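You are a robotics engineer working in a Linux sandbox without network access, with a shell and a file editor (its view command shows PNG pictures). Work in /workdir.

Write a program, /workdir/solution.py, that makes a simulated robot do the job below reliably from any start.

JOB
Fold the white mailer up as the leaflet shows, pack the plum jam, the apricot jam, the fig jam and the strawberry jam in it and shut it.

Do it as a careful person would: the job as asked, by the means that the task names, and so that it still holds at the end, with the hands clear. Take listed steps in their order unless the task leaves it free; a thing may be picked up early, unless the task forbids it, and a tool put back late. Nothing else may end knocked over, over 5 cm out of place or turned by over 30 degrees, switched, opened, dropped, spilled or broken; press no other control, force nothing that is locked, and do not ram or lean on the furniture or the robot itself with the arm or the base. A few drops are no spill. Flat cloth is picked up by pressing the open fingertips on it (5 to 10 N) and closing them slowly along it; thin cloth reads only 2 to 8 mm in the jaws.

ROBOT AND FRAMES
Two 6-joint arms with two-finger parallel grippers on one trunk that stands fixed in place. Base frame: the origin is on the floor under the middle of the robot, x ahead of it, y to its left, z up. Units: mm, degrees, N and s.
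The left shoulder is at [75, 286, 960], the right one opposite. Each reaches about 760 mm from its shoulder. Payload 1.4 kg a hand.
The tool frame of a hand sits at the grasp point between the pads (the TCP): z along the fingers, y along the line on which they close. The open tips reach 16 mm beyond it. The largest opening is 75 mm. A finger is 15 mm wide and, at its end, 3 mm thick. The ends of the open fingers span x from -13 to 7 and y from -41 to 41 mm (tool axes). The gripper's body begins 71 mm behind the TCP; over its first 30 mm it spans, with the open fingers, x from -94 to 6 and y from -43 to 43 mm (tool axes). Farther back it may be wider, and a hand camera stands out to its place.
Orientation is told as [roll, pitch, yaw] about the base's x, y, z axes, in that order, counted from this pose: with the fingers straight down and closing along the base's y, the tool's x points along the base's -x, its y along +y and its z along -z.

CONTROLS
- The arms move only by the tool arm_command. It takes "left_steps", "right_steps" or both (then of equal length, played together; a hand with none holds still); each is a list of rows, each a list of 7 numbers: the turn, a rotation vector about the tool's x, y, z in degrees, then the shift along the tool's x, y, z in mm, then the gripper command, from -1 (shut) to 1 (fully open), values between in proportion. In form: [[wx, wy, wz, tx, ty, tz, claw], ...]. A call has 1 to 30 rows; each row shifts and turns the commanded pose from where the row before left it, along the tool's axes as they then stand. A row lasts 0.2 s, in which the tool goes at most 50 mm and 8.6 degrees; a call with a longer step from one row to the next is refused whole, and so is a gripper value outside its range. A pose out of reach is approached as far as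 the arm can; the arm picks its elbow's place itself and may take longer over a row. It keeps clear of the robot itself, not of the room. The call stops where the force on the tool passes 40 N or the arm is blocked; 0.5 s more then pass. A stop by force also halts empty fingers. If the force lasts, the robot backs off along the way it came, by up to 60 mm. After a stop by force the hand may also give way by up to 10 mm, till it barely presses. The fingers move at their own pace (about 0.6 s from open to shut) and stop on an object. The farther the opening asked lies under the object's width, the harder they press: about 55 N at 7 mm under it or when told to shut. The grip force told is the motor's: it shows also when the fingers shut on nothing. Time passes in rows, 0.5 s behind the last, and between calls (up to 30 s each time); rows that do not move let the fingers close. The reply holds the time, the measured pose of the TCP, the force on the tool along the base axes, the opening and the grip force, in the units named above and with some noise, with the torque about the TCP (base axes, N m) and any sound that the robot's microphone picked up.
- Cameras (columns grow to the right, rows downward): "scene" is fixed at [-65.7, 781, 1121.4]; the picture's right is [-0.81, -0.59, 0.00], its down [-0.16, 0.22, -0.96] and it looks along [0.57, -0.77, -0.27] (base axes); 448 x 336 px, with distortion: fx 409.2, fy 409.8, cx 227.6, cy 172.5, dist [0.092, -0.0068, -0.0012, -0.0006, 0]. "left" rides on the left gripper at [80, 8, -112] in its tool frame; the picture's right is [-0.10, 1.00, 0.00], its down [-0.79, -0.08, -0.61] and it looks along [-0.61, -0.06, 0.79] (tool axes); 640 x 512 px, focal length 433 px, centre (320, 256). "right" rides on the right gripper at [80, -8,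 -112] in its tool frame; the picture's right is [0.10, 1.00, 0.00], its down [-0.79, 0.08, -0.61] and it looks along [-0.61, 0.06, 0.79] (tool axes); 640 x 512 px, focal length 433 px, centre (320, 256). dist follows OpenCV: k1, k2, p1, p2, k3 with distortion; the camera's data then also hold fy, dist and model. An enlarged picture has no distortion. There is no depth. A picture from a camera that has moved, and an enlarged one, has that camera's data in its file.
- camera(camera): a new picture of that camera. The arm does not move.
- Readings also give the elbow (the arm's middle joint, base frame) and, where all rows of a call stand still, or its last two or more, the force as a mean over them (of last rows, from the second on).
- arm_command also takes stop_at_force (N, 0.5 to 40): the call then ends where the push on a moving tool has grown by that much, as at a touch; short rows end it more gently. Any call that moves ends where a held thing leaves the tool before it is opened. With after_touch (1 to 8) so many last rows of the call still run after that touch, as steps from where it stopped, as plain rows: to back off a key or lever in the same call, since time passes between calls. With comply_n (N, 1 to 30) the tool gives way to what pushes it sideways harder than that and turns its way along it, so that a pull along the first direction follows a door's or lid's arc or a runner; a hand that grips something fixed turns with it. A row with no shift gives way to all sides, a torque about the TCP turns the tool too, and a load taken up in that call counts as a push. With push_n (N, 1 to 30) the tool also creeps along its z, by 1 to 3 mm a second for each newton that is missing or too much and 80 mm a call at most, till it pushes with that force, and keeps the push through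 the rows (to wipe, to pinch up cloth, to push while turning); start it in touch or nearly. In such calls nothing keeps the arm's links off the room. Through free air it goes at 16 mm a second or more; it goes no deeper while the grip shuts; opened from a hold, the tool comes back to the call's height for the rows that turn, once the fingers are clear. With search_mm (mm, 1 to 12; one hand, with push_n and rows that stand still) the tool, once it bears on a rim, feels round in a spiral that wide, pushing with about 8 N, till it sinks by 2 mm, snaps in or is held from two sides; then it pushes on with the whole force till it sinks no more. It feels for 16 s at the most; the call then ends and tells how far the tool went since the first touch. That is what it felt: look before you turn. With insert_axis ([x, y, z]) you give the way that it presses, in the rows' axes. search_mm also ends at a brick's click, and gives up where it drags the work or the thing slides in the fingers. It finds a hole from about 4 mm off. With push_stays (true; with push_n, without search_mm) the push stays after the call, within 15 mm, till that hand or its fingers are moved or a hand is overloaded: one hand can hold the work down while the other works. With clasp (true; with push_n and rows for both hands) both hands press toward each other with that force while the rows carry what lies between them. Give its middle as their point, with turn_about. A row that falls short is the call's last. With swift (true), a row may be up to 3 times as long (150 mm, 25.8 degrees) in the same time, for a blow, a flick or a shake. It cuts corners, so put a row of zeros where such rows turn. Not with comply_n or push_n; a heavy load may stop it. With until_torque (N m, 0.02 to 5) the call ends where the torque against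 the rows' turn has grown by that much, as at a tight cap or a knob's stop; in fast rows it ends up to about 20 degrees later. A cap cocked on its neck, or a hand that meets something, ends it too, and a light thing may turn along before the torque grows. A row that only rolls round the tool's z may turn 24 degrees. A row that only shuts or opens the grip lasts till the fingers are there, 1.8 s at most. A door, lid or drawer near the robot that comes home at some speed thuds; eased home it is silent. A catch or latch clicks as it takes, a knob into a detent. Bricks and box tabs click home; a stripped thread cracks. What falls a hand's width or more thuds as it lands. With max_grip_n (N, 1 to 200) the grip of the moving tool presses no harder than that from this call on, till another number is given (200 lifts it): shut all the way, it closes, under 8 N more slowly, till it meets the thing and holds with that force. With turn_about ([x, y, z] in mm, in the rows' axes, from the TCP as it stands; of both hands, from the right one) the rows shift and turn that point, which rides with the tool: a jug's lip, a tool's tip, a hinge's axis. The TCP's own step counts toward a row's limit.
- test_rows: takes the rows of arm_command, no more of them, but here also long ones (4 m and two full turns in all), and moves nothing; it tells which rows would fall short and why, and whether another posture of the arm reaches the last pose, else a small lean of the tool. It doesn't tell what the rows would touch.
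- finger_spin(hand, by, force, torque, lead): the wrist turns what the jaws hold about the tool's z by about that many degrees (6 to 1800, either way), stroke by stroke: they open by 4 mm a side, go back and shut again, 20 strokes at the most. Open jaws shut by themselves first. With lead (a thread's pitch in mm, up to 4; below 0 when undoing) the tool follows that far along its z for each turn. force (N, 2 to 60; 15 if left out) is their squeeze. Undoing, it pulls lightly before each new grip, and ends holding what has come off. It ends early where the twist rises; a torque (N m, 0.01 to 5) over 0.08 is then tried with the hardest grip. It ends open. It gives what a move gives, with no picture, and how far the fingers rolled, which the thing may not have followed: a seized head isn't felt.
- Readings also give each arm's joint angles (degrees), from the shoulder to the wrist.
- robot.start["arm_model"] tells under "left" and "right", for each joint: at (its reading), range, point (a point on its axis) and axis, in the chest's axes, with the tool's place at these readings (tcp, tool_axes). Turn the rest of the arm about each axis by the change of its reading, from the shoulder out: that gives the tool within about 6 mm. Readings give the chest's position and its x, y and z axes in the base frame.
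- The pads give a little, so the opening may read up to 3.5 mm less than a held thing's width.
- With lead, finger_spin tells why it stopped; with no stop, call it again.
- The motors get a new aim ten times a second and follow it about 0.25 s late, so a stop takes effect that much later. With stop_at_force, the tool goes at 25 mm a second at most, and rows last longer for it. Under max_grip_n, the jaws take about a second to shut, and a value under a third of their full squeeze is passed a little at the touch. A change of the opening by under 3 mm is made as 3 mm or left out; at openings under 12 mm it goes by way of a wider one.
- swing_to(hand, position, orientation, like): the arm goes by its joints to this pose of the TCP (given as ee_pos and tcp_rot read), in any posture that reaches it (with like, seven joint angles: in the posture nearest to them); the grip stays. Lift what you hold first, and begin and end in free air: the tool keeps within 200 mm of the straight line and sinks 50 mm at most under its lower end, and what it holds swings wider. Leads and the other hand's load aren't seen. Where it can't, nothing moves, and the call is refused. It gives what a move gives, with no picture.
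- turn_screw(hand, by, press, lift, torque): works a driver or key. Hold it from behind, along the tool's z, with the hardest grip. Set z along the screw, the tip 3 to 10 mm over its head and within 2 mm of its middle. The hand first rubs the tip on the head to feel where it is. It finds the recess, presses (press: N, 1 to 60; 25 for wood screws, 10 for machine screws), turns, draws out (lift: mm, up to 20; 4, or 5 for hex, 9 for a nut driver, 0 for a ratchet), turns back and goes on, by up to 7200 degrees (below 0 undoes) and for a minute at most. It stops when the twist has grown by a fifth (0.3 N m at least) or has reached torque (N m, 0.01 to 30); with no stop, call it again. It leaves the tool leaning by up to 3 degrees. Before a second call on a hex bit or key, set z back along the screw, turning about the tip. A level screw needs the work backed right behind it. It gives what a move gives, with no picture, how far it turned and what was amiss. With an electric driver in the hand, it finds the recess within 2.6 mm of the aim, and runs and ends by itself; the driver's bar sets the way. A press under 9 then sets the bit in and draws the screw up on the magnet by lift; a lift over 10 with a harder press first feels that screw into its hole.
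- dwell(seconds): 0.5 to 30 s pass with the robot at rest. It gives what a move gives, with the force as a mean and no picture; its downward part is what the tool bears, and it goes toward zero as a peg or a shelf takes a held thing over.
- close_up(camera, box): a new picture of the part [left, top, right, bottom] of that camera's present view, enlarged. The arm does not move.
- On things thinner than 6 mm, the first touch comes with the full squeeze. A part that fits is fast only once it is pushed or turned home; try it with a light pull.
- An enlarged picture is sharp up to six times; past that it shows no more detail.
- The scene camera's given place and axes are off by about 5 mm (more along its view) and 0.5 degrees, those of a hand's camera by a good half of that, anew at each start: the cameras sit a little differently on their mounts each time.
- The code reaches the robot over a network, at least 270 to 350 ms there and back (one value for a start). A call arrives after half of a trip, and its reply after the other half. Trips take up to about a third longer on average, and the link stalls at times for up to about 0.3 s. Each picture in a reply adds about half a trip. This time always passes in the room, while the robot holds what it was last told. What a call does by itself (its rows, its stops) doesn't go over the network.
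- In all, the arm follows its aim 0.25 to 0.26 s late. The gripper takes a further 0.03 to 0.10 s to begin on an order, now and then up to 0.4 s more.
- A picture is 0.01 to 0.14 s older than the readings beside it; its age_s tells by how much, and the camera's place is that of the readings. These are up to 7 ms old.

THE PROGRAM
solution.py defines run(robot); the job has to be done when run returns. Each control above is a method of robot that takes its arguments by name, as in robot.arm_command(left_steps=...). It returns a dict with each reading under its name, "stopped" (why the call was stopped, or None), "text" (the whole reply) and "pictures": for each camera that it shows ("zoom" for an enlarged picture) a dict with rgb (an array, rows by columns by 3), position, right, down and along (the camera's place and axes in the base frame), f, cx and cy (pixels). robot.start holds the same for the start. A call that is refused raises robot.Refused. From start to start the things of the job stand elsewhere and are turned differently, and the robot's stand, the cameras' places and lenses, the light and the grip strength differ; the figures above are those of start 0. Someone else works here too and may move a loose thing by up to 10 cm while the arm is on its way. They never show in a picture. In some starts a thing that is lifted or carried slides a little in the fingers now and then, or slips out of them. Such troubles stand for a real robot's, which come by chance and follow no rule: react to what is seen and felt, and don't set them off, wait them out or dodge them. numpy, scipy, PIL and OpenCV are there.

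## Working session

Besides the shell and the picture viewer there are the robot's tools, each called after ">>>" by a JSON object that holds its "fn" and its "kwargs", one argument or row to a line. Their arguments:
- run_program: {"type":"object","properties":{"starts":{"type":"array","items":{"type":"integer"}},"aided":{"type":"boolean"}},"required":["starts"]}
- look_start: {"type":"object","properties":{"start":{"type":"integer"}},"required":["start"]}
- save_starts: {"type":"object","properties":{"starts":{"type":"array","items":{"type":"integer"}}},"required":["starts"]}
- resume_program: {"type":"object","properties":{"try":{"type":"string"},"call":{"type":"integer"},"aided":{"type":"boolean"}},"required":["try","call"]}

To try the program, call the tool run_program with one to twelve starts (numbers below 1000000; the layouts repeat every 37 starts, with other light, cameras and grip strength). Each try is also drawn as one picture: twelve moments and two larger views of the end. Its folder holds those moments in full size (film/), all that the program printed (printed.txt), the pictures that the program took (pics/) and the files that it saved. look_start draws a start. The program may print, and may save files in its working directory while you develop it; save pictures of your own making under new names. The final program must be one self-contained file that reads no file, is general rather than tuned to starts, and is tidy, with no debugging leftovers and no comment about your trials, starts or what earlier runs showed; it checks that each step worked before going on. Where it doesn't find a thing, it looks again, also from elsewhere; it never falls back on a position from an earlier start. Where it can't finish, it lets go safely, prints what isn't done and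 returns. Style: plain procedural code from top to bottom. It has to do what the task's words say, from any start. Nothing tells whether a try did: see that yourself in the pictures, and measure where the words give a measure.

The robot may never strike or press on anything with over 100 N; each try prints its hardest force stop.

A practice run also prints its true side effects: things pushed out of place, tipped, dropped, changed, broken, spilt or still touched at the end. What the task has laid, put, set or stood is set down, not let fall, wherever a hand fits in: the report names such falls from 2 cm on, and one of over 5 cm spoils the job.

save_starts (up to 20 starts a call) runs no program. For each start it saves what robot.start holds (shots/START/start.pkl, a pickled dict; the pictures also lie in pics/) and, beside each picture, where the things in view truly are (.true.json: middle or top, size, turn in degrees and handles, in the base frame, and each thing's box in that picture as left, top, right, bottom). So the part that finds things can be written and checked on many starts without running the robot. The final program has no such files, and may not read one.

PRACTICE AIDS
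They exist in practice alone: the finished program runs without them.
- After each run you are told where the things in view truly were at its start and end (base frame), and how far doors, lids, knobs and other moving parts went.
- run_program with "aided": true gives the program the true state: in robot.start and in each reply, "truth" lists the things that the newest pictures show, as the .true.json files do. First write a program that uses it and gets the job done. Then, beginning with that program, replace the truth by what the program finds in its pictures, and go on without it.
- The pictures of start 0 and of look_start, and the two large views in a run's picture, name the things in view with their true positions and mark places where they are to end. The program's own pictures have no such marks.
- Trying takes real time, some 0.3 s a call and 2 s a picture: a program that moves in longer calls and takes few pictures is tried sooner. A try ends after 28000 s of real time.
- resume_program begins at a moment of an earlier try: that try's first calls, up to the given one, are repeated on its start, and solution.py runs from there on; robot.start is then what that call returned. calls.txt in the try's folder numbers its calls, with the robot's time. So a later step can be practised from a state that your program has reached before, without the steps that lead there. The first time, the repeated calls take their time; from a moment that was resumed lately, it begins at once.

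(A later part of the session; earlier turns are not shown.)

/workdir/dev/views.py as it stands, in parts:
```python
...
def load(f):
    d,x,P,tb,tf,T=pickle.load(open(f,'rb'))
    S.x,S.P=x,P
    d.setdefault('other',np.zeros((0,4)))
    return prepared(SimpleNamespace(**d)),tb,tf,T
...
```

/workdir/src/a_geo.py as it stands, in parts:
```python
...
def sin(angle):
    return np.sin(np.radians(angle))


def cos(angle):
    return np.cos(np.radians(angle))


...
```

>>> {"fn": "run_program", "kwargs": {
  "starts": [212,205,196,211,204,206,185,190,216,194],
  "aided": true
}}

```text
start 212: the program ran to its end; ended at 1358 s after 502 calls; force stops 0; side effects: none; picture: runs/102_start212/film.png
truly, at the start (base frame, mm): white mailer middle [434.0, 295.0, 771.0], turned -106.0 degrees; plum jam middle [510.0, -39.0, 799.0], turned 170.0 degrees; white mailer inside top [438.0, 294.0, 773.0], turned -106.0 degrees; apricot jam middle [435.0, -9.0, 799.0], turned 146.0 degrees; fig jam middle [406.0, -84.0, 799.0], turned 170.0 degrees; strawberry jam middle [481.0, -113.0, 799.0], turned 146.0 degrees; white mailer right front ear middle [320.0, 212.0, 771.0], turned to -0.0 degrees (shut 90.0, open 0.0); white mailer right wall top middle [392.0, 146.0, 771.0], turned to 0.0 degrees (shut 90.0, open 0.0); white mailer right outer wall middle [401.0, 180.0, 771.0], turned to -0.0 degrees (shut 90.0, open 0.0); white mailer right inner wall middle [383.0, 113.0, 771.0], turned to 0.0 degrees (shut 90.0, open 0.0); white mailer front wall middle [348.0, 319.0, 771.0], turned to 0.0 degrees (shut 90.0, open 0.0); white mailer right back ear middle [488.0, 165.0, 771.0], turned to 0.0 degrees (shut 90.0, open 0.0); white mailer back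 wall middle [520.0, 271.0, 771.0], turned to -0.0 degrees (shut 90.0, open 0.0); white mailer left front ear middle [379.0, 425.0, 771.0], turned to -0.0 degrees (shut 90.0, open 0.0); white mailer right lid wing middle [577.0, 151.0, 771.0], turned to 0.0 degrees (shut 90.0, open 0.0); white mailer left outer wall middle [466.0, 411.0, 771.0], turned to -0.0 degrees (shut 90.0, open 0.0)
truly, at the end (base frame, mm): white mailer left wall top middle [394.0, 156.0, 835.0], turned to 88.8 degrees (shut 90.0, open 0.0); white mailer left lid wing middle [401.0, 153.0, 809.0], turned to 89.7 degrees (shut 90.0, open 0.0); white mailer lid middle [468.0, 113.0, 832.0], turned to 91.3 degrees (shut 90.0, open 0.0); white mailer left outer wall middle [391.0, 158.0, 803.0], turned to 89.6 degrees (shut 90.0, open 0.0); white mailer back wall middle [496.0, 162.0, 803.0], turned to 91.0 degrees (shut 90.0, open 0.0); white mailer tuck flap middle [440.0, 66.0, 802.0], turned to 88.3 degrees (shut 90.0, open 0.0); white mailer front wall middle [438.0, 63.0, 803.0], turned to 89.3 degrees (shut 90.0, open 0.0); white mailer right wall top middle [541.0, 70.0, 835.0], turned to 84.3 degrees (shut 90.0, open 0.0); white mailer right lid wing middle [534.0, 75.0, 809.0], turned to 90.4 degrees (shut 90.0, open 0.0); white mailer right inner wall middle [538.0, 72.0, 804.0], turned to 95.0 degrees (shut 90.0, open 0.0); white mailer right outer wall middle [544.0, 68.0, 803.0], turned to 89.6 degrees (shut 90.0, open 0.0); jam tray middle [481.0, -86.0, 776.0], turned 158.0 degrees
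truly, parts that move: white mailer right front ear turns from 90 (shut) to 0 (open) degrees: -0 at the start, -60.6 to 168 on the way, 89.5 at the end; white mailer right wall top turns from 90 (shut) to 0 (open) degrees: 0 at the start, -1.4 to 90.5 on the way, 84.3 at the end; white mailer right outer wall turns from 90 (shut) to 0 (open) degrees: -0 at the start, -0.3 to 90.4 on the way, 89.6 at the end; white mailer right inner wall turns from 90 (shut) to 0 (open) degrees: 0 at the start, 0 to 130.3 on the way, 95 at the end; white mailer front wall turns from 90 (shut) to 0 (open) degrees: 0 at the start, 0 to 158.3 on the way, 89.3 at the end; white mailer right back ear turns from 90 (shut) to 0 (open) degrees: 0 at the start, -76.7 to 172 on the way, 89.5 at the end; white mailer back wall turns from 90 (shut) to 0 (open) degrees: -0 at the start, -0.2 to 160.8 on the way, 91 at the end; white mailer left front ear turns from 90 (shut) to 0 (open) degrees: -0 at the start, -60.6 to 167.9 on the way, 89.5 at the end

start 205: the program ran to its end; ended at 1347 s after 491 calls; force stops 0; side effects: none; picture: runs/102_start205/film.png
truly, at the start (base frame, mm): white mailer middle [441.0, 260.0, 771.0], turned -94.0 degrees; plum jam middle [610.0, -209.0, 799.0], turned 48.0 degrees; white mailer inside top [445.0, 259.0, 773.0], turned -94.0 degrees; apricot jam middle [675.0, -162.0, 799.0], turned 24.0 degrees; fig jam middle [628.0, -97.0, 799.0], turned 48.0 degrees; strawberry jam middle [563.0, -144.0, 799.0], turned 24.0 degrees; white mailer right front ear middle [346.0, 155.0, 771.0], turned to -0.0 degrees (shut 90.0, open 0.0); white mailer front wall middle [353.0, 266.0, 771.0], turned to 0.0 degrees (shut 90.0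, open 0.0); white mailer right outer wall middle [433.0, 140.0, 771.0], turned to -0.0 degrees (shut 90.0, open 0.0); white mailer right wall top middle [431.0, 105.0, 771.0], turned to 0.0 degrees (shut 90.0, open 0.0); white mailer right inner wall middle [429.0, 71.0, 771.0], turned to 0.0 degrees (shut 90.0, open 0.0); white mailer right back ear middle [521.0, 144.0, 771.0], turned to 0.0 degrees (shut 90.0, open 0.0); white mailer left front ear middle [361.0, 376.0, 771.0], turned to -0.0 degrees (shut 90.0, open 0.0); white mailer back wall middle [530.0, 254.0, 771.0], turned to -0.0 degrees (shut 90.0, open 0.0); white mailer left outer wall middle [449.0, 379.0, 771.0], turned to -0.0 degrees (shut 90.0, open 0.0); white mailer left wall top middle [452.0, 414.0, 771.0], turned to 0.0 degrees (shut 90.0, open 0.0)
truly, at the end (base frame, mm): white mailer left wall top middle [385.0, 138.0, 835.0], turned to 89.3 degrees (shut 90.0, open 0.0); white mailer left lid wing middle [392.0, 133.0, 809.0], turned to 89.9 degrees (shut 90.0, open 0.0); white mailer lid middle [450.0, 82.0, 832.0], turned to 91.5 degrees (shut 90.0, open 0.0); white mailer left outer wall middle [382.0, 140.0, 803.0], turned to 89.6 degrees (shut 90.0, open 0.0); white mailer back wall middle [487.0, 125.0, 803.0], turned to 90.9 degrees (shut 90.0, open 0.0); white mailer tuck flap middle [413.0, 41.0, 802.0], turned to 88.1 degrees (shut 90.0, open 0.0); white mailer front wall middle [411.0, 38.0, 803.0], turned to 89.3 degrees (shut 90.0, open 0.0); white mailer right wall top middle [514.0, 26.0, 835.0], turned to 85.3 degrees (shut 90.0, open 0.0); white mailer right inner wall middle [511.0, 29.0, 804.0], turned to 94.1 degrees (shut 90.0, open 0.0); white mailer right outer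 wall middle [516.0, 24.0, 803.0], turned to 89.6 degrees (shut 90.0, open 0.0); jam tray middle [619.0, -153.0, 776.0], turned 36.0 degrees
truly, parts that move: white mailer right front ear turns from 90 (shut) to 0 (open) degrees: -0 at the start, -49.8 to 163 on the way, 89.5 at the end; white mailer front wall turns from 90 (shut) to 0 (open) degrees: 0 at the start, 0 to 155 on the way, 89.3 at the end; white mailer right outer wall turns from 90 (shut) to 0 (open) degrees: -0 at the start, -0.1 to 90.4 on the way, 89.6 at the end; white mailer right wall top turns from 90 (shut) to 0 (open) degrees: 0 at the start, -1 to 90.4 on the way, 85.3 at the end; white mailer right inner wall turns from 90 (shut) to 0 (open) degrees: 0 at the start, 0 to 117 on the way, 94.1 at the end; white mailer right back ear turns from 90 (shut) to 0 (open) degrees: 0 at the start, -76.8 to 172 on the way, 89.5 at the end; white mailer left front ear turns from 90 (shut) to 0 (open) degrees: -0 at the start, -49.8 to 166.6 on the way, 89.5 at the end; white mailer back wall turns from 90 (shut) to 0 (open) degrees: -0 at the start, -0.1 to 160.9 on the way, 90.9 at the end

start 196: the program ran to its end; ended at 1245 s after 469 calls; force stops 1, the hardest at 46 N; side effects: none; picture: runs/102_start196/film.png
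truly, at the start (base frame, mm): white mailer middle [433.0, 265.0, 771.0], turned -68.0 degrees; plum jam middle [564.0, -121.0, 799.0], turned 106.0 degrees; white mailer inside top [437.0, 266.0, 773.0], turned -68.0 degrees; apricot jam middle [559.0, -42.0, 799.0], turned 82.0 degrees; fig jam middle [479.0, -47.0, 799.0], turned 106.0 degrees; strawberry jam middle [484.0, -127.0, 799.0], turned 82.0 degrees; white mailer front wall middle [351.0, 232.0, 771.0], turned to 0.0 degrees (shut 90.0, open 0.0); white mailer right front ear middle [393.0, 130.0, 771.0], turned to -0.0 degrees (shut 90.0, open 0.0); white mailer left front ear middle [311.0, 335.0, 771.0], turned to -0.0 degrees (shut 90.0, open 0.0); white mailer right outer wall middle [478.0, 153.0, 771.0], turned to -0.0 degrees (shut 90.0, open 0.0); white mailer right wall top middle [490.0, 121.0, 771.0], turned to -0.0 degrees (shut 90.0, open 0.0); white mailer right inner wall middle [503.0, 89.0, 771.0], turned to 0.0 degrees (shut 90.0, open 0.0); white mailer left outer wall middle [389.0, 376.0, 771.0], turned to -0.0 degrees (shut 90.0, open 0.0); white mailer back wall middle [516.0, 298.0, 771.0], turned to -0.0 degrees (shut 90.0, open 0.0); white mailer right back ear middle [556.0, 194.0, 771.0], turned to -0.0 degrees (shut 90.0, open 0.0); white mailer left wall top middle [377.0, 409.0, 771.0], turned to 0.0 degrees (shut 90.0, open 0.0)
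truly, at the end (base frame, mm): white mailer left wall top middle [344.0, 170.0, 835.0], turned to 88.2 degrees (shut 90.0, open 0.0); white mailer left lid wing middle [351.0, 166.0, 809.0], turned to 89.1 degrees (shut 90.0, open 0.0); white mailer lid middle [411.0, 117.0, 832.0], turned to 91.5 degrees (shut 90.0, open 0.0); white mailer left outer wall middle [341.0, 172.0, 803.0], turned to 89.6 degrees (shut 90.0, open 0.0); white mailer back wall middle [446.0, 161.0, 803.0], turned to 90.9 degrees (shut 90.0, open 0.0); white mailer tuck flap middle [376.0, 74.0, 802.0], turned to 88.1 degrees (shut 90.0, open 0.0); white mailer front wall middle [374.0, 71.0, 803.0], turned to 89.4 degrees (shut 90.0, open 0.0); white mailer right wall top middle [477.0, 63.0, 835.0], turned to 84.5 degrees (shut 90.0, open 0.0); white mailer right inner wall middle [474.0, 65.0, 804.0], turned to 94.8 degrees (shut 90.0, open 0.0); white mailer right outer wall middle [479.0, 61.0, 803.0], turned to 89.6 degrees (shut 90.0, open 0.0); jam tray middle [521.0, -84.0, 776.0], turned 94.0 degrees
truly, parts that move: white mailer front wall turns from 90 (shut) to 0 (open) degrees: 0 at the start, 0 to 159.2 on the way, 89.4 at the end; white mailer right front ear turns from 90 (shut) to 0 (open) degrees: -0 at the start, -63.5 to 167.8 on the way, 89.5 at the end; white mailer left front ear turns from 90 (shut) to 0 (open) degrees: -0 at the start, -63.5 to 163 on the way, 89.5 at the end; white mailer right outer wall turns from 90 (shut) to 0 (open) degrees: -0 at the start, -0.1 to 90.4 on the way, 89.6 at the end; white mailer right wall top turns from 90 (shut) to 0 (open) degrees: -0 at the start, -0.1 to 89.2 on the way, 84.5 at the end; white mailer right inner wall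 turns from 90 (shut) to 0 (open) degrees: 0 at the start, 0 to 127.9 on the way, 94.8 at the end; white mailer left outer wall turns from 90 (shut) to 0 (open) degrees: -0 at the start, -0.6 to 90.4 on the way, 89.6 at the end; white mailer back wall turns from 90 (shut) to 0 (open) degrees: -0 at the start, -0.2 to 160.8 on the way, 90.9 at the end

start 211: the program ran to its end; ended at 1318 s after 504 calls; force stops 1, the hardest at 40 N; side effects: none; picture: runs/102_start211/film.png
truly, at the start (base frame, mm): white mailer middle [390.0, 75.0, 771.0], turned -14.0 degrees; plum jam middle [416.0, -317.0, 799.0], turned -14.0 degrees; white mailer inside top [391.0, 79.0, 773.0], turned -14.0 degrees; apricot jam middle [488.0, -352.0, 799.0], turned -38.0 degrees; fig jam middle [523.0, -280.0, 799.0], turned -14.0 degrees; strawberry jam middle [451.0, -245.0, 799.0], turned -38.0 degrees; white mailer left front ear middle [262.0, 17.0, 771.0], turned to -0.0 degrees (shut 90.0, open 0.0); white mailer front wall middle [369.0, -11.0, 771.0], turned to 0.0 degrees (shut 90.0, open 0.0); white mailer left outer wall middle [274.0, 104.0, 771.0], turned to -0.0 degrees (shut 90.0, open 0.0); white mailer left wall top middle [240.0, 113.0, 771.0], turned to -0.0 degrees (shut 90.0, open 0.0); white mailer left inner wall middle [207.0, 121.0, 771.0], turned to -0.0 degrees (shut 90.0, open 0.0); white mailer left back ear middle [305.0, 187.0, 771.0], turned to 0.0 degrees (shut 90.0, open 0.0); white mailer back wall middle [412.0, 162.0, 771.0], turned to -0.0 degrees (shut 90.0, open 0.0); white mailer right front ear middle [476.0, -37.0, 771.0], turned to -0.0 degrees (shut 90.0, open 0.0); white mailer right outer wall middle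 [507.0, 46.0, 771.0], turned to -0.0 degrees (shut 90.0, open 0.0); white mailer right wall top middle [541.0, 38.0, 771.0], turned to 0.0 degrees (shut 90.0, open 0.0)
truly, at the end (base frame, mm): white mailer left wall top middle [344.0, 151.0, 835.0], turned to 89.0 degrees (shut 90.0, open 0.0); white mailer left lid wing middle [351.0, 146.0, 809.0], turned to 89.1 degrees (shut 90.0, open 0.0); white mailer lid middle [409.0, 95.0, 832.0], turned to 91.5 degrees (shut 90.0, open 0.0); white mailer left outer wall middle [342.0, 153.0, 803.0], turned to 89.6 degrees (shut 90.0, open 0.0); white mailer back wall middle [446.0, 137.0, 803.0], turned to 90.9 degrees (shut 90.0, open 0.0); white mailer tuck flap middle [372.0, 53.0, 802.0], turned to 88.1 degrees (shut 90.0, open 0.0); white mailer front wall middle [370.0, 51.0, 803.0], turned to 89.3 degrees (shut 90.0, open 0.0); white mailer right wall top middle [472.0, 38.0, 835.0], turned to 85.6 degrees (shut 90.0, open 0.0); white mailer right lid wing middle [467.0, 44.0, 809.0], turned to 89.1 degrees (shut 90.0, open 0.0); white mailer right inner wall middle [469.0, 41.0, 804.0], turned to 93.8 degrees (shut 90.0, open 0.0); white mailer right outer wall middle [475.0, 36.0, 803.0], turned to 89.6 degrees (shut 90.0, open 0.0); jam tray middle [469.0, -298.0, 776.0], turned -26.0 degrees
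truly, parts that move: white mailer left front ear turns from 90 (shut) to 0 (open) degrees: -0 at the start, -61.9 to 164.9 on the way, 89.5 at the end; white mailer front wall turns from 90 (shut) to 0 (open) degrees: 0 at the start, 0 to 158.5 on the way, 89.3 at the end; white mailer left outer wall turns from 90 (shut) to 0 (open) degrees: -0 at the start, -0.1 to 89.9 on the way, 89.6 at the end; white mailer left wall top turns from 90 (shut) to 0 (open) degrees: -0 at the start, -1.5 to 98 on the way, 89 at the end; white mailer left inner wall turns from 90 (shut) to 0 (open) degrees: -0 at the start, -0 to 109.5 on the way, 90.4 at the end; white mailer left back ear turns from 90 (shut) to 0 (open) degrees: 0 at the start, -71.2 to 169.4 on the way, 89.5 at the end; white mailer back wall turns from 90 (shut) to 0 (open) degrees: -0 at the start, -0.1 to 160.9 on the way, 90.9 at the end; white mailer right front ear turns from 90 (shut) to 0 (open) degrees: -0 at the start, -61.9 to 165.7 on the way, 89.5 at the end

start 204: the program ran to its end; ended at 1266 s after 473 calls; force stops 0; side effects: none; picture: runs/102_start204/film.png
truly, at the start (base frame, mm): white mailer middle [395.0, 259.0, 771.0], turned -19.0 degrees; plum jam middle [496.0, -205.0, 799.0], turned 95.0 degrees; white mailer inside top [397.0, 262.0, 773.0], turned -19.0 degrees; apricot jam middle [506.0, -125.0, 799.0], turned 71.0 degrees; fig jam middle [426.0, -115.0, 799.0], turned 95.0 degrees; strawberry jam middle [416.0, -195.0, 799.0], turned 71.0 degrees; white mailer left front ear middle [262.0, 213.0, 771.0], turned to -0.0 degrees (shut 90.0, open 0.0); white mailer front wall middle [366.0, 175.0, 771.0], turned to 0.0 degrees (shut 90.0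, open 0.0); white mailer left outer wall middle [282.0, 298.0, 771.0], turned to -0.0 degrees (shut 90.0, open 0.0); white mailer left wall top middle [249.0, 310.0, 771.0], turned to -0.0 degrees (shut 90.0, open 0.0); white mailer right front ear middle [470.0, 139.0, 771.0], turned to -0.0 degrees (shut 90.0, open 0.0); white mailer left inner wall middle [217.0, 321.0, 771.0], turned to -0.0 degrees (shut 90.0, open 0.0); white mailer right outer wall middle [508.0, 219.0, 771.0], turned to -0.0 degrees (shut 90.0, open 0.0); white mailer left back ear middle [320.0, 378.0, 771.0], turned to 0.0 degrees (shut 90.0, open 0.0); white mailer back wall middle [425.0, 343.0, 771.0], turned to -0.0 degrees (shut 90.0, open 0.0); white mailer right wall top middle [541.0, 207.0, 771.0], turned to 0.0 degrees (shut 90.0, open 0.0)
truly, at the end (base frame, mm): white mailer left wall top middle [345.0, 165.0, 835.0], turned to 89.3 degrees (shut 90.0, open 0.0); white mailer left lid wing middle [352.0, 162.0, 809.0], turned to 89.1 degrees (shut 90.0, open 0.0); white mailer lid middle [413.0, 115.0, 832.0], turned to 91.5 degrees (shut 90.0, open 0.0); white mailer left outer wall middle [342.0, 167.0, 803.0], turned to 89.6 degrees (shut 90.0, open 0.0); white mailer back wall middle [447.0, 160.0, 803.0], turned to 90.9 degrees (shut 90.0, open 0.0); white mailer tuck flap middle [380.0, 71.0, 802.0], turned to 88.1 degrees (shut 90.0, open 0.0); white mailer front wall middle [378.0, 68.0, 803.0], turned to 89.3 degrees (shut 90.0, open 0.0); white mailer right wall top middle [481.0, 63.0, 835.0], turned to 86.1 degrees (shut 90.0, open 0.0); white mailer right inner wall middle [478.0, 66.0, 804.0], turned to 93.2 degrees (shut 90.0, open 0.0); white mailer right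 outer wall middle [484.0, 61.0, 803.0], turned to 89.6 degrees (shut 90.0, open 0.0); jam tray middle [461.0, -160.0, 776.0], turned 83.0 degrees
truly, parts that move: white mailer left front ear turns from 90 (shut) to 0 (open) degrees: -0 at the start, -60.3 to 166.2 on the way, 89.5 at the end; white mailer front wall turns from 90 (shut) to 0 (open) degrees: 0 at the start, 0 to 158.1 on the way, 89.3 at the end; white mailer left outer wall turns from 90 (shut) to 0 (open) degrees: -0 at the start, -0.1 to 90 on the way, 89.6 at the end; white mailer left wall top turns from 90 (shut) to 0 (open) degrees: -0 at the start, -0.3 to 98.8 on the way, 89.3 at the end; white mailer right front ear turns from 90 (shut) to 0 (open) degrees: -0 at the start, -60.3 to 167.1 on the way, 89.5 at the end; white mailer left inner wall turns from 90 (shut) to 0 (open) degrees: -0 at the start, -0 to 110.4 on the way, 90.1 at the end; white mailer right outer wall turns from 90 (shut) to 0 (open) degrees: -0 at the start, -0.1 to 90.5 on the way, 89.6 at the end; white mailer left back ear turns from 90 (shut) to 0 (open) degrees: 0 at the start, -70.6 to 166.7 on the way, 89.5 at the end

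start 206: the program ran to its end; ended at 1363 s after 506 calls; force stops 0; side effects: none; picture: runs/102_start206/film.png
truly, at the start (base frame, mm): white mailer middle [525.0, 167.0, 771.0], turned 51.0 degrees; plum jam middle [485.0, -204.0, 799.0], turned 89.0 degrees; white mailer inside top [522.0, 169.0, 773.0], turned 51.0 degrees; apricot jam middle [503.0, -126.0, 799.0], turned 65.0 degrees; fig jam middle [425.0, -108.0, 799.0], turned 89.0 degrees; strawberry jam middle [407.0, -186.0, 799.0], turned 65.0 degrees; white mailer left lid wing middle [324.0, 202.0, 771.0], turned to 0.0 degrees (shut 90.0, open 0.0); white mailer left back ear middle [387.0, 137.0, 771.0], turned to 0.0 degrees (shut 90.0, open 0.0); white mailer left wall top middle [426.0, 47.0, 771.0], turned to 0.0 degrees (shut 90.0, open 0.0); white mailer left inner wall middle [404.0, 21.0, 771.0], turned to 0.0 degrees (shut 90.0, open 0.0); white mailer left outer wall middle [448.0, 74.0, 771.0], turned to -0.0 degrees (shut 90.0, open 0.0); white mailer lid middle [389.0, 279.0, 771.0], turned to -0.0 degrees (shut 90.0, open 0.0); white mailer back wall middle [456.0, 223.0, 771.0], turned to -0.0 degrees (shut 90.0, open 0.0); white mailer tuck flap middle [324.0, 332.0, 771.0], turned to 0.0 degrees (shut 90.0, open 0.0); white mailer left front ear middle [522.0, 26.0, 771.0], turned to -0.0 degrees (shut 90.0, open 0.0); white mailer right lid wing middle [452.0, 356.0, 771.0], turned to 0.0 degrees (shut 90.0, open 0.0)
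truly, at the end (base frame, mm): white mailer left wall top middle [384.0, 136.0, 835.0], turned to 87.1 degrees (shut 90.0, open 0.0); white mailer left lid wing middle [391.0, 132.0, 809.0], turned to 89.1 degrees (shut 90.0, open 0.0); white mailer lid middle [451.0, 83.0, 832.0], turned to 91.3 degrees (shut 90.0, open 0.0); white mailer left inner wall middle [387.0, 134.0, 804.0], turned to 92.2 degrees (shut 90.0, open 0.0); white mailer left outer wall middle [382.0, 138.0, 803.0], turned to 89.6 degrees (shut 90.0, open 0.0); white mailer back wall middle [487.0, 128.0, 803.0], turned to 91.0 degrees (shut 90.0, open 0.0); white mailer tuck flap middle [417.0, 40.0, 802.0], turned to 88.3 degrees (shut 90.0, open 0.0); white mailer front wall middle [415.0, 38.0, 803.0], turned to 89.3 degrees (shut 90.0, open 0.0); white mailer right wall top middle [518.0, 30.0, 835.0], turned to 82.9 degrees (shut 90.0, open 0.0); white mailer right inner wall middle [515.0, 32.0, 804.0], turned to 96.4 degrees (shut 90.0, open 0.0); white mailer right outer wall middle [520.0, 28.0, 803.0], turned to 89.6 degrees (shut 90.0, open 0.0); jam tray middle [455.0, -156.0, 776.0], turned 77.0 degrees
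truly, parts that move: white mailer left lid wing turns from 90 (shut) to 0 (open) degrees: 0 at the start, 0 to 167.6 on the way, 89.1 at the end; white mailer left back ear turns from 90 (shut) to 0 (open) degrees: 0 at the start, -70.8 to 164.4 on the way, 89.5 at the end; white mailer left wall top turns from 90 (shut) to 0 (open) degrees: 0 at the start, -0.3 to 97.9 on the way, 87.1 at the end; white mailer left inner wall turns from 90 (shut) to 0 (open) degrees: 0 at the start, 0 to 110.5 on the way, 92.2 at the end; white mailer left outer wall turns from 90 (shut) to 0 (open) degrees: -0 at the start, -1.3 to 90.4 on the way, 89.6 at the end; white mailer lid turns from 90 (shut) to 0 (open) degrees: -0 at the start, -128.4 to 91.3 on the way, 91.3 at the end; white mailer back wall turns from 90 (shut) to 0 (open) degrees: -0 at the start, -0.1 to 161 on the way, 91 at the end; white mailer tuck flap turns from 90 (shut) to 0 (open) degrees: 0 at the start, 0 to 127.5 on the way, 88.3 at the end

start 185: the program ran to its end; ended at 1257 s after 483 calls; force stops 0; side effects: none; picture: runs/102_start185/film.png
truly, at the start (base frame, mm): white mailer middle [382.0, 237.0, 771.0], turned -131.0 degrees; plum jam middle [530.0, -301.0, 799.0], turned 123.0 degrees; white mailer inside top [386.0, 234.0, 773.0], turned -131.0 degrees; apricot jam middle [502.0, -226.0, 799.0], turned 99.0 degrees; fig jam middle [427.0, -255.0, 799.0], turned 123.0 degrees; strawberry jam middle [456.0, -330.0, 799.0], turned 99.0 degrees; white mailer right inner wall middle [259.0, 93.0, 771.0], turned to 0.0 degrees (shut 90.0, open 0.0); white mailer right wall top middle [282.0, 119.0, 771.0], turned to -0.0 degrees (shut 90.0, open 0.0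); white mailer right outer wall middle [304.0, 146.0, 771.0], turned to -0.0 degrees (shut 90.0, open 0.0); white mailer right back ear middle [377.0, 96.0, 771.0], turned to -0.0 degrees (shut 90.0, open 0.0); white mailer right front ear middle [244.0, 210.0, 771.0], turned to -0.0 degrees (shut 90.0, open 0.0); white mailer right lid wing middle [451.0, 46.0, 771.0], turned to 0.0 degrees (shut 90.0, open 0.0); white mailer back wall middle [450.0, 179.0, 771.0], turned to -0.0 degrees (shut 90.0, open 0.0); white mailer front wall middle [315.0, 295.0, 771.0], turned to 0.0 degrees (shut 90.0, open 0.0); white mailer lid middle [516.0, 122.0, 771.0], turned to 0.0 degrees (shut 90.0, open 0.0); white mailer left outer wall middle [461.0, 328.0, 771.0], turned to -0.0 degrees (shut 90.0, open 0.0)
truly, at the end (base frame, mm): white mailer left wall top middle [350.0, 145.0, 835.0], turned to 89.3 degrees (shut 90.0, open 0.0); white mailer left lid wing middle [357.0, 140.0, 809.0], turned to 89.4 degrees (shut 90.0, open 0.0); white mailer lid middle [416.0, 90.0, 832.0], turned to 91.2 degrees (shut 90.0, open 0.0); white mailer left outer wall middle [348.0, 147.0, 803.0], turned to 89.6 degrees (shut 90.0, open 0.0); white mailer back wall middle [452.0, 133.0, 803.0], turned to 91.1 degrees (shut 90.0, open 0.0); white mailer tuck flap middle [380.0, 48.0, 802.0], turned to 88.4 degrees (shut 90.0, open 0.0); white mailer front wall middle [378.0, 45.0, 803.0], turned to 89.3 degrees (shut 90.0, open 0.0); white mailer right wall top middle [480.0, 34.0, 835.0], turned to 84.7 degrees (shut 90.0, open 0.0); white mailer right inner wall middle [477.0, 37.0, 804.0], turned to 94.6 degrees (shut 90.0, open 0.0); white mailer right outer wall middle [483.0,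 32.0, 803.0], turned to 89.6 degrees (shut 90.0, open 0.0); jam tray middle [479.0, -278.0, 776.0], turned 111.0 degrees; mailer leaflet middle [816.0, 140.0, 903.0], turned -85.0 degrees
truly, parts that move: white mailer right inner wall turns from 90 (shut) to 0 (open) degrees: 0 at the start, 0 to 132.8 on the way, 94.6 at the end; white mailer right wall top turns from 90 (shut) to 0 (open) degrees: -0 at the start, -0.1 to 89.4 on the way, 84.7 at the end; white mailer right outer wall turns from 90 (shut) to 0 (open) degrees: -0 at the start, -0.1 to 90.4 on the way, 89.6 at the end; white mailer right back ear turns from 90 (shut) to 0 (open) degrees: -0 at the start, -76.7 to 172 on the way, 89.5 at the end; white mailer right front ear turns from 90 (shut) to 0 (open) degrees: -0 at the start, -57.2 to 166.9 on the way, 89.5 at the end; white mailer right lid wing turns from 90 (shut) to 0 (open) degrees: 0 at the start, 0 to 166 on the way, 92.9 at the end; white mailer back wall turns from 90 (shut) to 0 (open) degrees: -0 at the start, -0.1 to 160.8 on the way, 91.1 at the end; white mailer front wall turns from 90 (shut) to 0 (open) degrees: 0 at the start, 0 to 157.2 on the way, 89.3 at the end

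start 190: the program ran to its end; ended at 1294 s after 493 calls; force stops 1, the hardest at 43 N; side effects: none; picture: runs/102_start190/film.png
truly, at the start (base frame, mm): white mailer middle [453.0, 264.0, 771.0], turned -88.0 degrees; plum jam middle [400.0, -58.0, 799.0], turned -105.0 degrees; white mailer inside top [457.0, 264.0, 773.0], turned -88.0 degrees; apricot jam middle [364.0, -130.0, 799.0], turned -129.0 degrees; fig jam middle [436.0, -166.0, 799.0], turned -105.0 degrees; strawberry jam middle [472.0, -94.0, 799.0], turned -129.0 degrees; white mailer right front ear middle [370.0, 150.0, 771.0], turned to -0.0 degrees (shut 90.0, open 0.0); jam tray middle [418.0, -112.0, 776.0], turned -117.0 degrees; white mailer front wall middle [364.0, 260.0, 771.0], turned to 0.0 degrees (shut 90.0, open 0.0); white mailer right outer wall middle [458.0, 144.0, 771.0], turned to -0.0 degrees (shut 90.0, open 0.0); white mailer right wall top middle [459.0, 109.0, 771.0], turned to 0.0 degrees (shut 90.0, open 0.0); white mailer right inner wall middle [461.0, 75.0, 771.0], turned to 0.0 degrees (shut 90.0, open 0.0); white mailer left front ear middle [361.0, 370.0, 771.0], turned to -0.0 degrees (shut 90.0, open 0.0); white mailer right back ear middle [545.0, 157.0, 771.0], turned to -0.0 degrees (shut 90.0, open 0.0); white mailer back wall middle [542.0, 267.0, 771.0], turned to -0.0 degrees (shut 90.0, open 0.0); white mailer left outer wall middle [448.0, 384.0, 771.0], turned to -0.0 degrees (shut 90.0, open 0.0)
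truly, at the end (base frame, mm): white mailer left wall top middle [350.0, 167.0, 835.0], turned to 87.9 degrees (shut 90.0, open 0.0); white mailer left lid wing middle [357.0, 163.0, 809.0], turned to 89.2 degrees (shut 90.0, open 0.0); white mailer lid middle [416.0, 113.0, 832.0], turned to 91.5 degrees (shut 90.0, open 0.0); white mailer left inner wall middle [353.0, 165.0, 804.0], turned to 91.4 degrees (shut 90.0, open 0.0); white mailer left outer wall middle [347.0, 169.0, 803.0], turned to 89.6 degrees (shut 90.0, open 0.0); white mailer back wall middle [452.0, 157.0, 803.0], turned to 90.9 degrees (shut 90.0, open 0.0); white mailer tuck flap middle [380.0, 71.0, 802.0], turned to 88.1 degrees (shut 90.0, open 0.0); white mailer front wall middle [378.0, 68.0, 803.0], turned to 89.3 degrees (shut 90.0, open 0.0); white mailer right wall top middle [481.0, 59.0, 835.0], turned to 84.5 degrees (shut 90.0, open 0.0); white mailer right lid wing middle [475.0, 65.0, 809.0], turned to 89.6 degrees (shut 90.0, open 0.0); white mailer right inner wall middle [478.0, 61.0, 804.0], turned to 94.8 degrees (shut 90.0, open 0.0); white mailer right outer wall middle [484.0, 57.0, 803.0], turned to 89.6 degrees (shut 90.0, open 0.0); jam tray middle [418.0, -112.0, 776.0], turned -117.0 degrees
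truly, parts that move: white mailer right front ear turns from 90 (shut) to 0 (open) degrees: -0 at the start, -55.9 to 167.9 on the way, 89.5 at the end; white mailer front wall turns from 90 (shut) to 0 (open) degrees: 0 at the start, 0 to 156.7 on the way, 89.3 at the end; white mailer right outer wall turns from 90 (shut) to 0 (open) degrees: -0 at the start, -0.2 to 90.4 on the way, 89.6 at the end; white mailer right wall top turns from 90 (shut) to 0 (open) degrees: 0 at the start, 0 to 89.4 on the way, 84.5 at the end; white mailer right inner wall turns from 90 (shut) to 0 (open) degrees: 0 at the start, 0 to 134.8 on the way, 94.8 at the end; white mailer left front ear turns from 90 (shut) to 0 (open) degrees: -0 at the start, -55.9 to 168.3 on the way, 89.5 at the end; white mailer right back ear turns from 90 (shut) to 0 (open) degrees: -0 at the start, -77.6 to 170.6 on the way, 89.5 at the end; white mailer back wall turns from 90 (shut) to 0 (open) degrees: -0 at the start, -0.2 to 161.1 on the way, 90.9 at the end

start 216: the program ran to its end; ended at 1286 s after 484 calls; force stops 0; side effects: none; picture: runs/102_start216/film.png
truly, at the start (base frame, mm): white mailer middle [425.0, 185.0, 771.0], turned -100.0 degrees; plum jam middle [605.0, -76.0, 799.0], turned 178.0 degrees; white mailer inside top [429.0, 185.0, 773.0], turned -100.0 degrees; apricot jam middle [528.0, -56.0, 799.0], turned 154.0 degrees; fig jam middle [508.0, -133.0, 799.0], turned 178.0 degrees; strawberry jam middle [585.0, -153.0, 799.0], turned 154.0 degrees; white mailer front wall middle [337.0, 201.0, 771.0], turned to -0.0 degrees (shut 90.0, open 0.0); white mailer right front ear middle [319.0, 92.0, 771.0], turned to -0.0 degrees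 (shut 90.0, open 0.0); white mailer right outer wall middle [404.0, 67.0, 771.0], turned to -0.0 degrees (shut 90.0, open 0.0); white mailer left front ear middle [358.0, 309.0, 771.0], turned to -0.0 degrees (shut 90.0, open 0.0); white mailer right wall top middle [398.0, 33.0, 771.0], turned to 0.0 degrees (shut 90.0, open 0.0); white mailer right inner wall middle [392.0, -1.0, 771.0], turned to 0.0 degrees (shut 90.0, open 0.0); white mailer left outer wall middle [445.0, 304.0, 771.0], turned to -0.0 degrees (shut 90.0, open 0.0); white mailer back wall middle [513.0, 170.0, 771.0], turned to -0.0 degrees (shut 90.0, open 0.0); white mailer right back ear middle [492.0, 62.0, 771.0], turned to 0.0 degrees (shut 90.0, open 0.0); white mailer left wall top middle [452.0, 338.0, 771.0], turned to 0.0 degrees (shut 90.0, open 0.0)
truly, at the end (base frame, mm): white mailer left wall top middle [365.0, 127.0, 835.0], turned to 88.8 degrees (shut 90.0, open 0.0); white mailer lid middle [447.0, 103.0, 832.0], turned to 91.2 degrees (shut 90.0, open 0.0); white mailer left back ear middle [374.0, 157.0, 801.0], turned to 89.5 degrees (shut 90.0, open 0.0); white mailer left lid wing middle [373.0, 125.0, 809.0], turned to 89.1 degrees (shut 90.0, open 0.0); white mailer back wall middle [463.0, 158.0, 803.0], turned to 91.2 degrees (shut 90.0, open 0.0); white mailer left outer wall middle [362.0, 128.0, 803.0], turned to 89.6 degrees (shut 90.0, open 0.0); white mailer right wall top middle [529.0, 79.0, 835.0], turned to 85.9 degrees (shut 90.0, open 0.0); white mailer tuck flap middle [432.0, 50.0, 802.0], turned to 88.4 degrees (shut 90.0, open 0.0); white mailer front wall middle [431.0, 47.0, 803.0], turned to 89.2 degrees (shut 90.0, open 0.0); white mailer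 right lid wing middle [521.0, 82.0, 809.0], turned to 90.6 degrees (shut 90.0, open 0.0); white mailer right inner wall middle [525.0, 80.0, 804.0], turned to 93.4 degrees (shut 90.0, open 0.0); white mailer right outer wall middle [532.0, 78.0, 803.0], turned to 89.6 degrees (shut 90.0, open 0.0); jam tray middle [554.0, -110.0, 776.0], turned 168.0 degrees
truly, parts that move: white mailer front wall turns from 90 (shut) to 0 (open) degrees: -0 at the start, -0 to 157.7 on the way, 89.2 at the end; white mailer right front ear turns from 90 (shut) to 0 (open) degrees: -0 at the start, -58.8 to 160.3 on the way, 89.5 at the end; white mailer right outer wall turns from 90 (shut) to 0 (open) degrees: -0 at the start, -0.1 to 90.4 on the way, 89.6 at the end; white mailer left front ear turns from 90 (shut) to 0 (open) degrees: -0 at the start, -58.8 to 165 on the way, 89.5 at the end; white mailer right wall top turns from 90 (shut) to 0 (open) degrees: 0 at the start, -1.5 to 89.3 on the way, 85.9 at the end; white mailer right inner wall turns from 90 (shut) to 0 (open) degrees: 0 at the start, 0 to 116.4 on the way, 93.4 at the end; white mailer left outer wall turns from 90 (shut) to 0 (open) degrees: -0 at the start, -0.4 to 90 on the way, 89.6 at the end; white mailer back wall turns from 90 (shut) to 0 (open) degrees: -0 at the start, -0.1 to 160.8 on the way, 91.2 at the end

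start 194: the program ran to its end; ended at 1312 s after 497 calls; force stops 1, the hardest at 48 N; side effects: none; picture: runs/102_start194/film.png
truly, at the start (base frame, mm): white mailer middle [473.0, 316.0, 771.0], turned -74.0 degrees; plum jam middle [544.0, -131.0, 799.0], turned 47.0 degrees; white mailer inside top [477.0, 317.0, 773.0], turned -74.0 degrees; apricot jam middle [609.0, -85.0, 799.0], turned 23.0 degrees; fig jam middle [564.0, -20.0, 799.0], turned 47.0 degrees; strawberry jam middle [498.0, -65.0, 799.0], turned 23.0 degrees; white mailer front wall middle [388.0, 291.0, 771.0], turned to 0.0 degrees (shut 90.0, open 0.0); white mailer right front ear middle [420.0, 185.0, 771.0], turned to -0.0 degrees (shut 90.0, open 0.0); white mailer left front ear middle [358.0, 397.0, 771.0], turned to -0.0 degrees (shut 90.0, open 0.0); white mailer right outer wall middle [507.0, 201.0, 771.0], turned to -0.0 degrees (shut 90.0, open 0.0); white mailer right wall top middle [517.0, 167.0, 771.0], turned to -0.0 degrees (shut 90.0, open 0.0); white mailer right inner wall middle [526.0, 134.0, 771.0], turned to 0.0 degrees (shut 90.0, open 0.0); white mailer left outer wall middle [439.0, 431.0, 771.0], turned to -0.0 degrees (shut 90.0, open 0.0); white mailer back wall middle [559.0, 341.0, 771.0], turned to -0.0 degrees (shut 90.0, open 0.0); white mailer left wall top middle [430.0, 464.0, 771.0], turned to -0.0 degrees (shut 90.0, open 0.0); white mailer right back ear middle [588.0, 235.0, 771.0], turned to -0.0 degrees (shut 90.0, open 0.0)
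truly, at the end (base frame, mm): white mailer left wall top middle [356.0, 155.0, 835.0], turned to 88.1 degrees (shut 90.0, open 0.0); white mailer left lid wing middle [363.0, 151.0, 809.0], turned to 89.1 degrees (shut 90.0, open 0.0); white mailer lid middle [421.0, 100.0, 832.0], turned to 91.5 degrees (shut 90.0, open 0.0); white mailer left outer wall middle [353.0, 157.0, 803.0], turned to 89.6 degrees (shut 90.0, open 0.0); white mailer back wall middle [458.0, 143.0, 803.0], turned to 90.9 degrees (shut 90.0, open 0.0); white mailer tuck flap middle [385.0, 58.0, 802.0], turned to 88.1 degrees (shut 90.0, open 0.0); white mailer front wall middle [383.0, 56.0, 803.0], turned to 89.3 degrees (shut 90.0, open 0.0); white mailer right wall top middle [485.0, 44.0, 835.0], turned to 83.3 degrees (shut 90.0, open 0.0); white mailer right lid wing middle [480.0, 50.0, 809.0], turned to 90.5 degrees (shut 90.0, open 0.0); white mailer right inner wall middle [482.0, 47.0, 804.0], turned to 96.0 degrees (shut 90.0, open 0.0); white mailer right outer wall middle [488.0, 42.0, 803.0], turned to 89.6 degrees (shut 90.0, open 0.0); jam tray middle [554.0, -75.0, 776.0], turned 35.0 degrees
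truly, parts that move: white mailer front wall turns from 90 (shut) to 0 (open) degrees: 0 at the start, 0 to 157.1 on the way, 89.3 at the end; white mailer right front ear turns from 90 (shut) to 0 (open) degrees: -0 at the start, -57.5 to 166.6 on the way, 89.5 at the end; white mailer left front ear turns from 90 (shut) to 0 (open) degrees: -0 at the start, -57.5 to 164.1 on the way, 89.5 at the end; white mailer right outer wall turns from 90 (shut) to 0 (open) degrees: -0 at the start, -0.1 to 90.4 on the way, 89.6 at the end; white mailer right wall top turns from 90 (shut) to 0 (open) degrees: -0 at the start, -0.3 to 89.9 on the way, 83.3 at the end; white mailer right inner wall turns from 90 (shut) to 0 (open) degrees: 0 at the start, 0 to 131.5 on the way, 96 at the end; white mailer left outer wall turns from 90 (shut) to 0 (open) degrees: -0 at the start, -0.1 to 90.4 on the way, 89.6 at the end; white mailer back wall turns from 90 (shut) to 0 (open) degrees: -0 at the start, -0.2 to 160.6 on the way, 90.9 at the end
```

```bash
cd /workdir && python3 dev/ov.py 102
```

```text
185: fj LwL FwL > PwL LwR > FwR PwR LiL LiR > Ltu Ftu Ftu Lfr Lfr Lfr Lfr Ffr FW > BW |S > e e R T11 |S e e R T3 {362 left hand out of reach, approached as far as the arm can: row 1 (row 1: the arm can't take that pose from } Q > J J J J LID END lid=91 tuck=88
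190: fj LwL FwL PwL LwR > FwR PwR LiL LiR > Ltu Ltu Ftu Lfr Lfr Ffr FW BW > |S > e e R T12 |S e e R T24 {368 row 5 (left hand): the force on the tool passed its limit at 43 N (the readings are from after } [368 arm was stopped] Q > J J J J LID END lid=92 tuck=88
194: fj LwL FwL > PwL LwR > FwR PwR {120 row 9 (left hand): the force on the tool passed its limit at 48 N (the readings are from after } [120 arm was stopped] REC PwR LiL LiR > Ltu Ltu Ftu Lfr Lfr Ffr FW BW > |S > e e R T22 |S e e R T5 Q > J J J J LID END lid=92 tuck=88
196: fj LwL FwL PwL LwR > FwR PwR LiL LiR > Ltu Ftu Lfr Lfr Ffr FW BW > |S > e e R T11 |S > e e R T3 {342 left hand out of reach, approached as far as the arm can: row 1 (row 1: the arm can't take that pose from } {345 row 5 (left hand): the force on the tool passed its limit at 46 N (the readings are from after } [345 arm was stopped] Q J > J J J LID END lid=92 tuck=88
204: fj LwR FwR > PwR LwL > FwL PwL LiL LiR > Ltu Ftu Lfr Lfr Ffr FW BW > |S > e e R T15 |S e e R T10 Q > J J J J LID END lid=92 tuck=88
205: fj LwL FwL PwL LwR > FwR > PwR > LiL LiR > Ltu Ltu Ftu Ftu > Lfr Lfr Ffr FW > BW |S > e e R T15 |S e e R T7 Q > J J J J LID END lid=92 tuck=88
206: fj LwR LwR LwR FwR > > PwR LwL FwL PwL > LiL LiR > Ltu Ftu Lfr Lfr Ffr FW BW > |S > e e R T11 |S e e {338 left hand out of reach, approached as far as the arm can: row 5 (row 5: joint 4 at its end (1 is at the sh} [338 arm was stopped] REC {339 left hand out of reach, approached as far as the arm can: row 1 (row 1: joint 4 at its end (1 is at the sh} |S > e R T13 J > J J J LID END lid=91 tuck=88
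211: fj Lfr Ffr > LwL LwL FwL PwL LwR LwR > FwR PwR LiL LiR > Ltu Ltu Ftu FW BW > {245 row 2 (right hand): the force on the tool passed its limit at 40 N (the readings are from after} [245 arm was stopped] REC |S > e e R T22 |S e e R T5 Q > J J J J LID END lid=92 tuck=88
212: fj LwL FwL PwL LwR > FwR PwR LiL > LiR LiR > Ltu Ltu Ftu Lfr Ffr FW BW > |S fj > e e R T11 |S > e e R T8 Q > J > J J J LID END lid=91 tuck=88
216: fj LwL FwL PwL LwR LwR > FwR PwR > LiL LiR > Ltu Ftu Lfr Lfr Ffr FW BW > |S > e e R T13 |S e e R T8 Q > J > J J J LID END lid=91 tuck=88
```

```bash
cd /workdir && python3 - <<'E'
import pickle,glob,numpy as np,re
for d in sorted(glob.glob('runs/102_start*')):
    f=sorted(glob.glob(d+'/cp_*.pkl'),key=lambda f:int(f.split('cp_')[1][:-4]))
    a,b=pickle.load(open(f[-1],'rb')); T=b['T']; m=T['white mailer']; th=np.radians(m['yaw']+90); R=np.array([[np.cos(th),-np.sin(th)],[np.sin(th),np.cos(th)]])
    s=[]
    for g in f:
        bb=pickle.load(open(g,'rb'))[1]['T'].get('white mailer right wall top'); s.append(round(bb['now']))
    print(d[9:],[[*((np.array(t['centre'][:2])-m['centre'][:2])@R).round().astype(int).tolist(),int(t['centre'][2]),t['tilt']] for n,t in T.items() if n.endswith(' jam')],[v for i,v in enumerate(s) if v>5 and v!=s[i-1]], repr(open(d+'/printed.txt').read()))
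E
grep -a "^== \|!!" runs/102_start194/log.txt | sed -n '/close_side/,$p' | cut -c1-110 | head -24
```

```text
start185 [[33, 32, 796, 0], [31, -33, 796, 0], [-20, -31, 796, 0], [-17, 33, 796, 0]] [88, 85] ''
start190 [[32, -32, 796, 0], [-20, -32, 796, 0], [-19, 32, 796, 0], [32, 31, 796, 0]] [88, 85] ''
start194 [[-21, 32, 796, 0], [34, 31, 796, 0], [31, -33, 796, 0], [-18, -32, 796, 0]] [87, 84] ''
start196 [[33, -31, 796, 0], [30, 31, 796, 0], [-22, 34, 796, 0], [-23, -31, 796, 0]] [88, 85] ''
start204 [[31, -32, 796, 0], [31, 33, 796, 0], [-21, 30, 796, 0], [-23, -33, 796, 0]] [90, 87, 86] ''
start205 [[-21, 32, 796, 0], [34, 31, 796, 0], [34, -33, 796, 0], [-21, -32, 796, 0]] [89, 86] ''
start206 [[34, -33, 796, 0], [31, 32, 796, 0], [-14, 32, 796, 0], [-17, -31, 796, 0]] [89, 87, 83] ''
start211 [[-23, -30, 796, 0], [34, -31, 796, 0], [33, 32, 796, 0], [-20, 33, 796, 0]] [89, 86] ''
start212 [[34, 31, 796, 0], [35, -33, 796, 0], [-16, -31, 796, 0], [-20, 34, 796, 0]] [88, 85, 84] ''
start216 [[34, 33, 796, 0], [-18, 35, 796, 0], [-21, -30, 796, 0], [34, -32, 796, 0]] [89, 86] ''
== 254 t719 close_side right 0 [377. 204.  22.]
== 254 t719 drag [375 195  -8] [377. 204.  22.]
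== 261 t739 hold_down l 14 [(0, 62), 90, -90, 25] [373. 197.  -7.]
== 265 t754 fold_ear r 14 [-1, 0, 0, 44] [374. 196.  -7.]
== 275 t783 fold_ear r 11 [-1, -15, 5, 44] [373. 194.  -7.]
== 286 t812 roll_over r 8 25 [381. 199.  -3.]
== 294 t836 latch right [380. 196.  -3.]
   !! 316 heard: click, click
== 331 t919 close_side left 0 [383. 194.  -3.]
== 331 t919 grip_wall r 13 46 [383. 194.  -3.]
== 337 t940 fold_ear l 14 [1, 0, 0, 44] [383. 195.  -4.]
== 346 t963 fold_ear l 12 [1, 15, 0, 44] [380. 198.  -3.]
== 357 t988 roll_over l 14 25 [384. 195.  -2.]
== 366 t1014 latch left [383. 198.  -3.]
   !! 371 heard: click, click
== 388 t1067 square_wing 1 0 [380. 192.  -3.]
== 388 t1067 drag [400 100  52] [380. 192.  -3.]
== 407 t1122 pack [395. 106.  52.]
== 407 t1122 pack_jar 0 [395. 106.  52.]
== 424 t1156 pack_jar 1 [395. 104.  52.]
== 441 t1187 pack_jar 2 [395. 104.  51.]
== 458 t1218 pack_jar 3 [394. 104.  51.]
== 475 t1248 check_seats [394. 103.  51.]
== 477 t1251 shut [392. 104.  52.]
```

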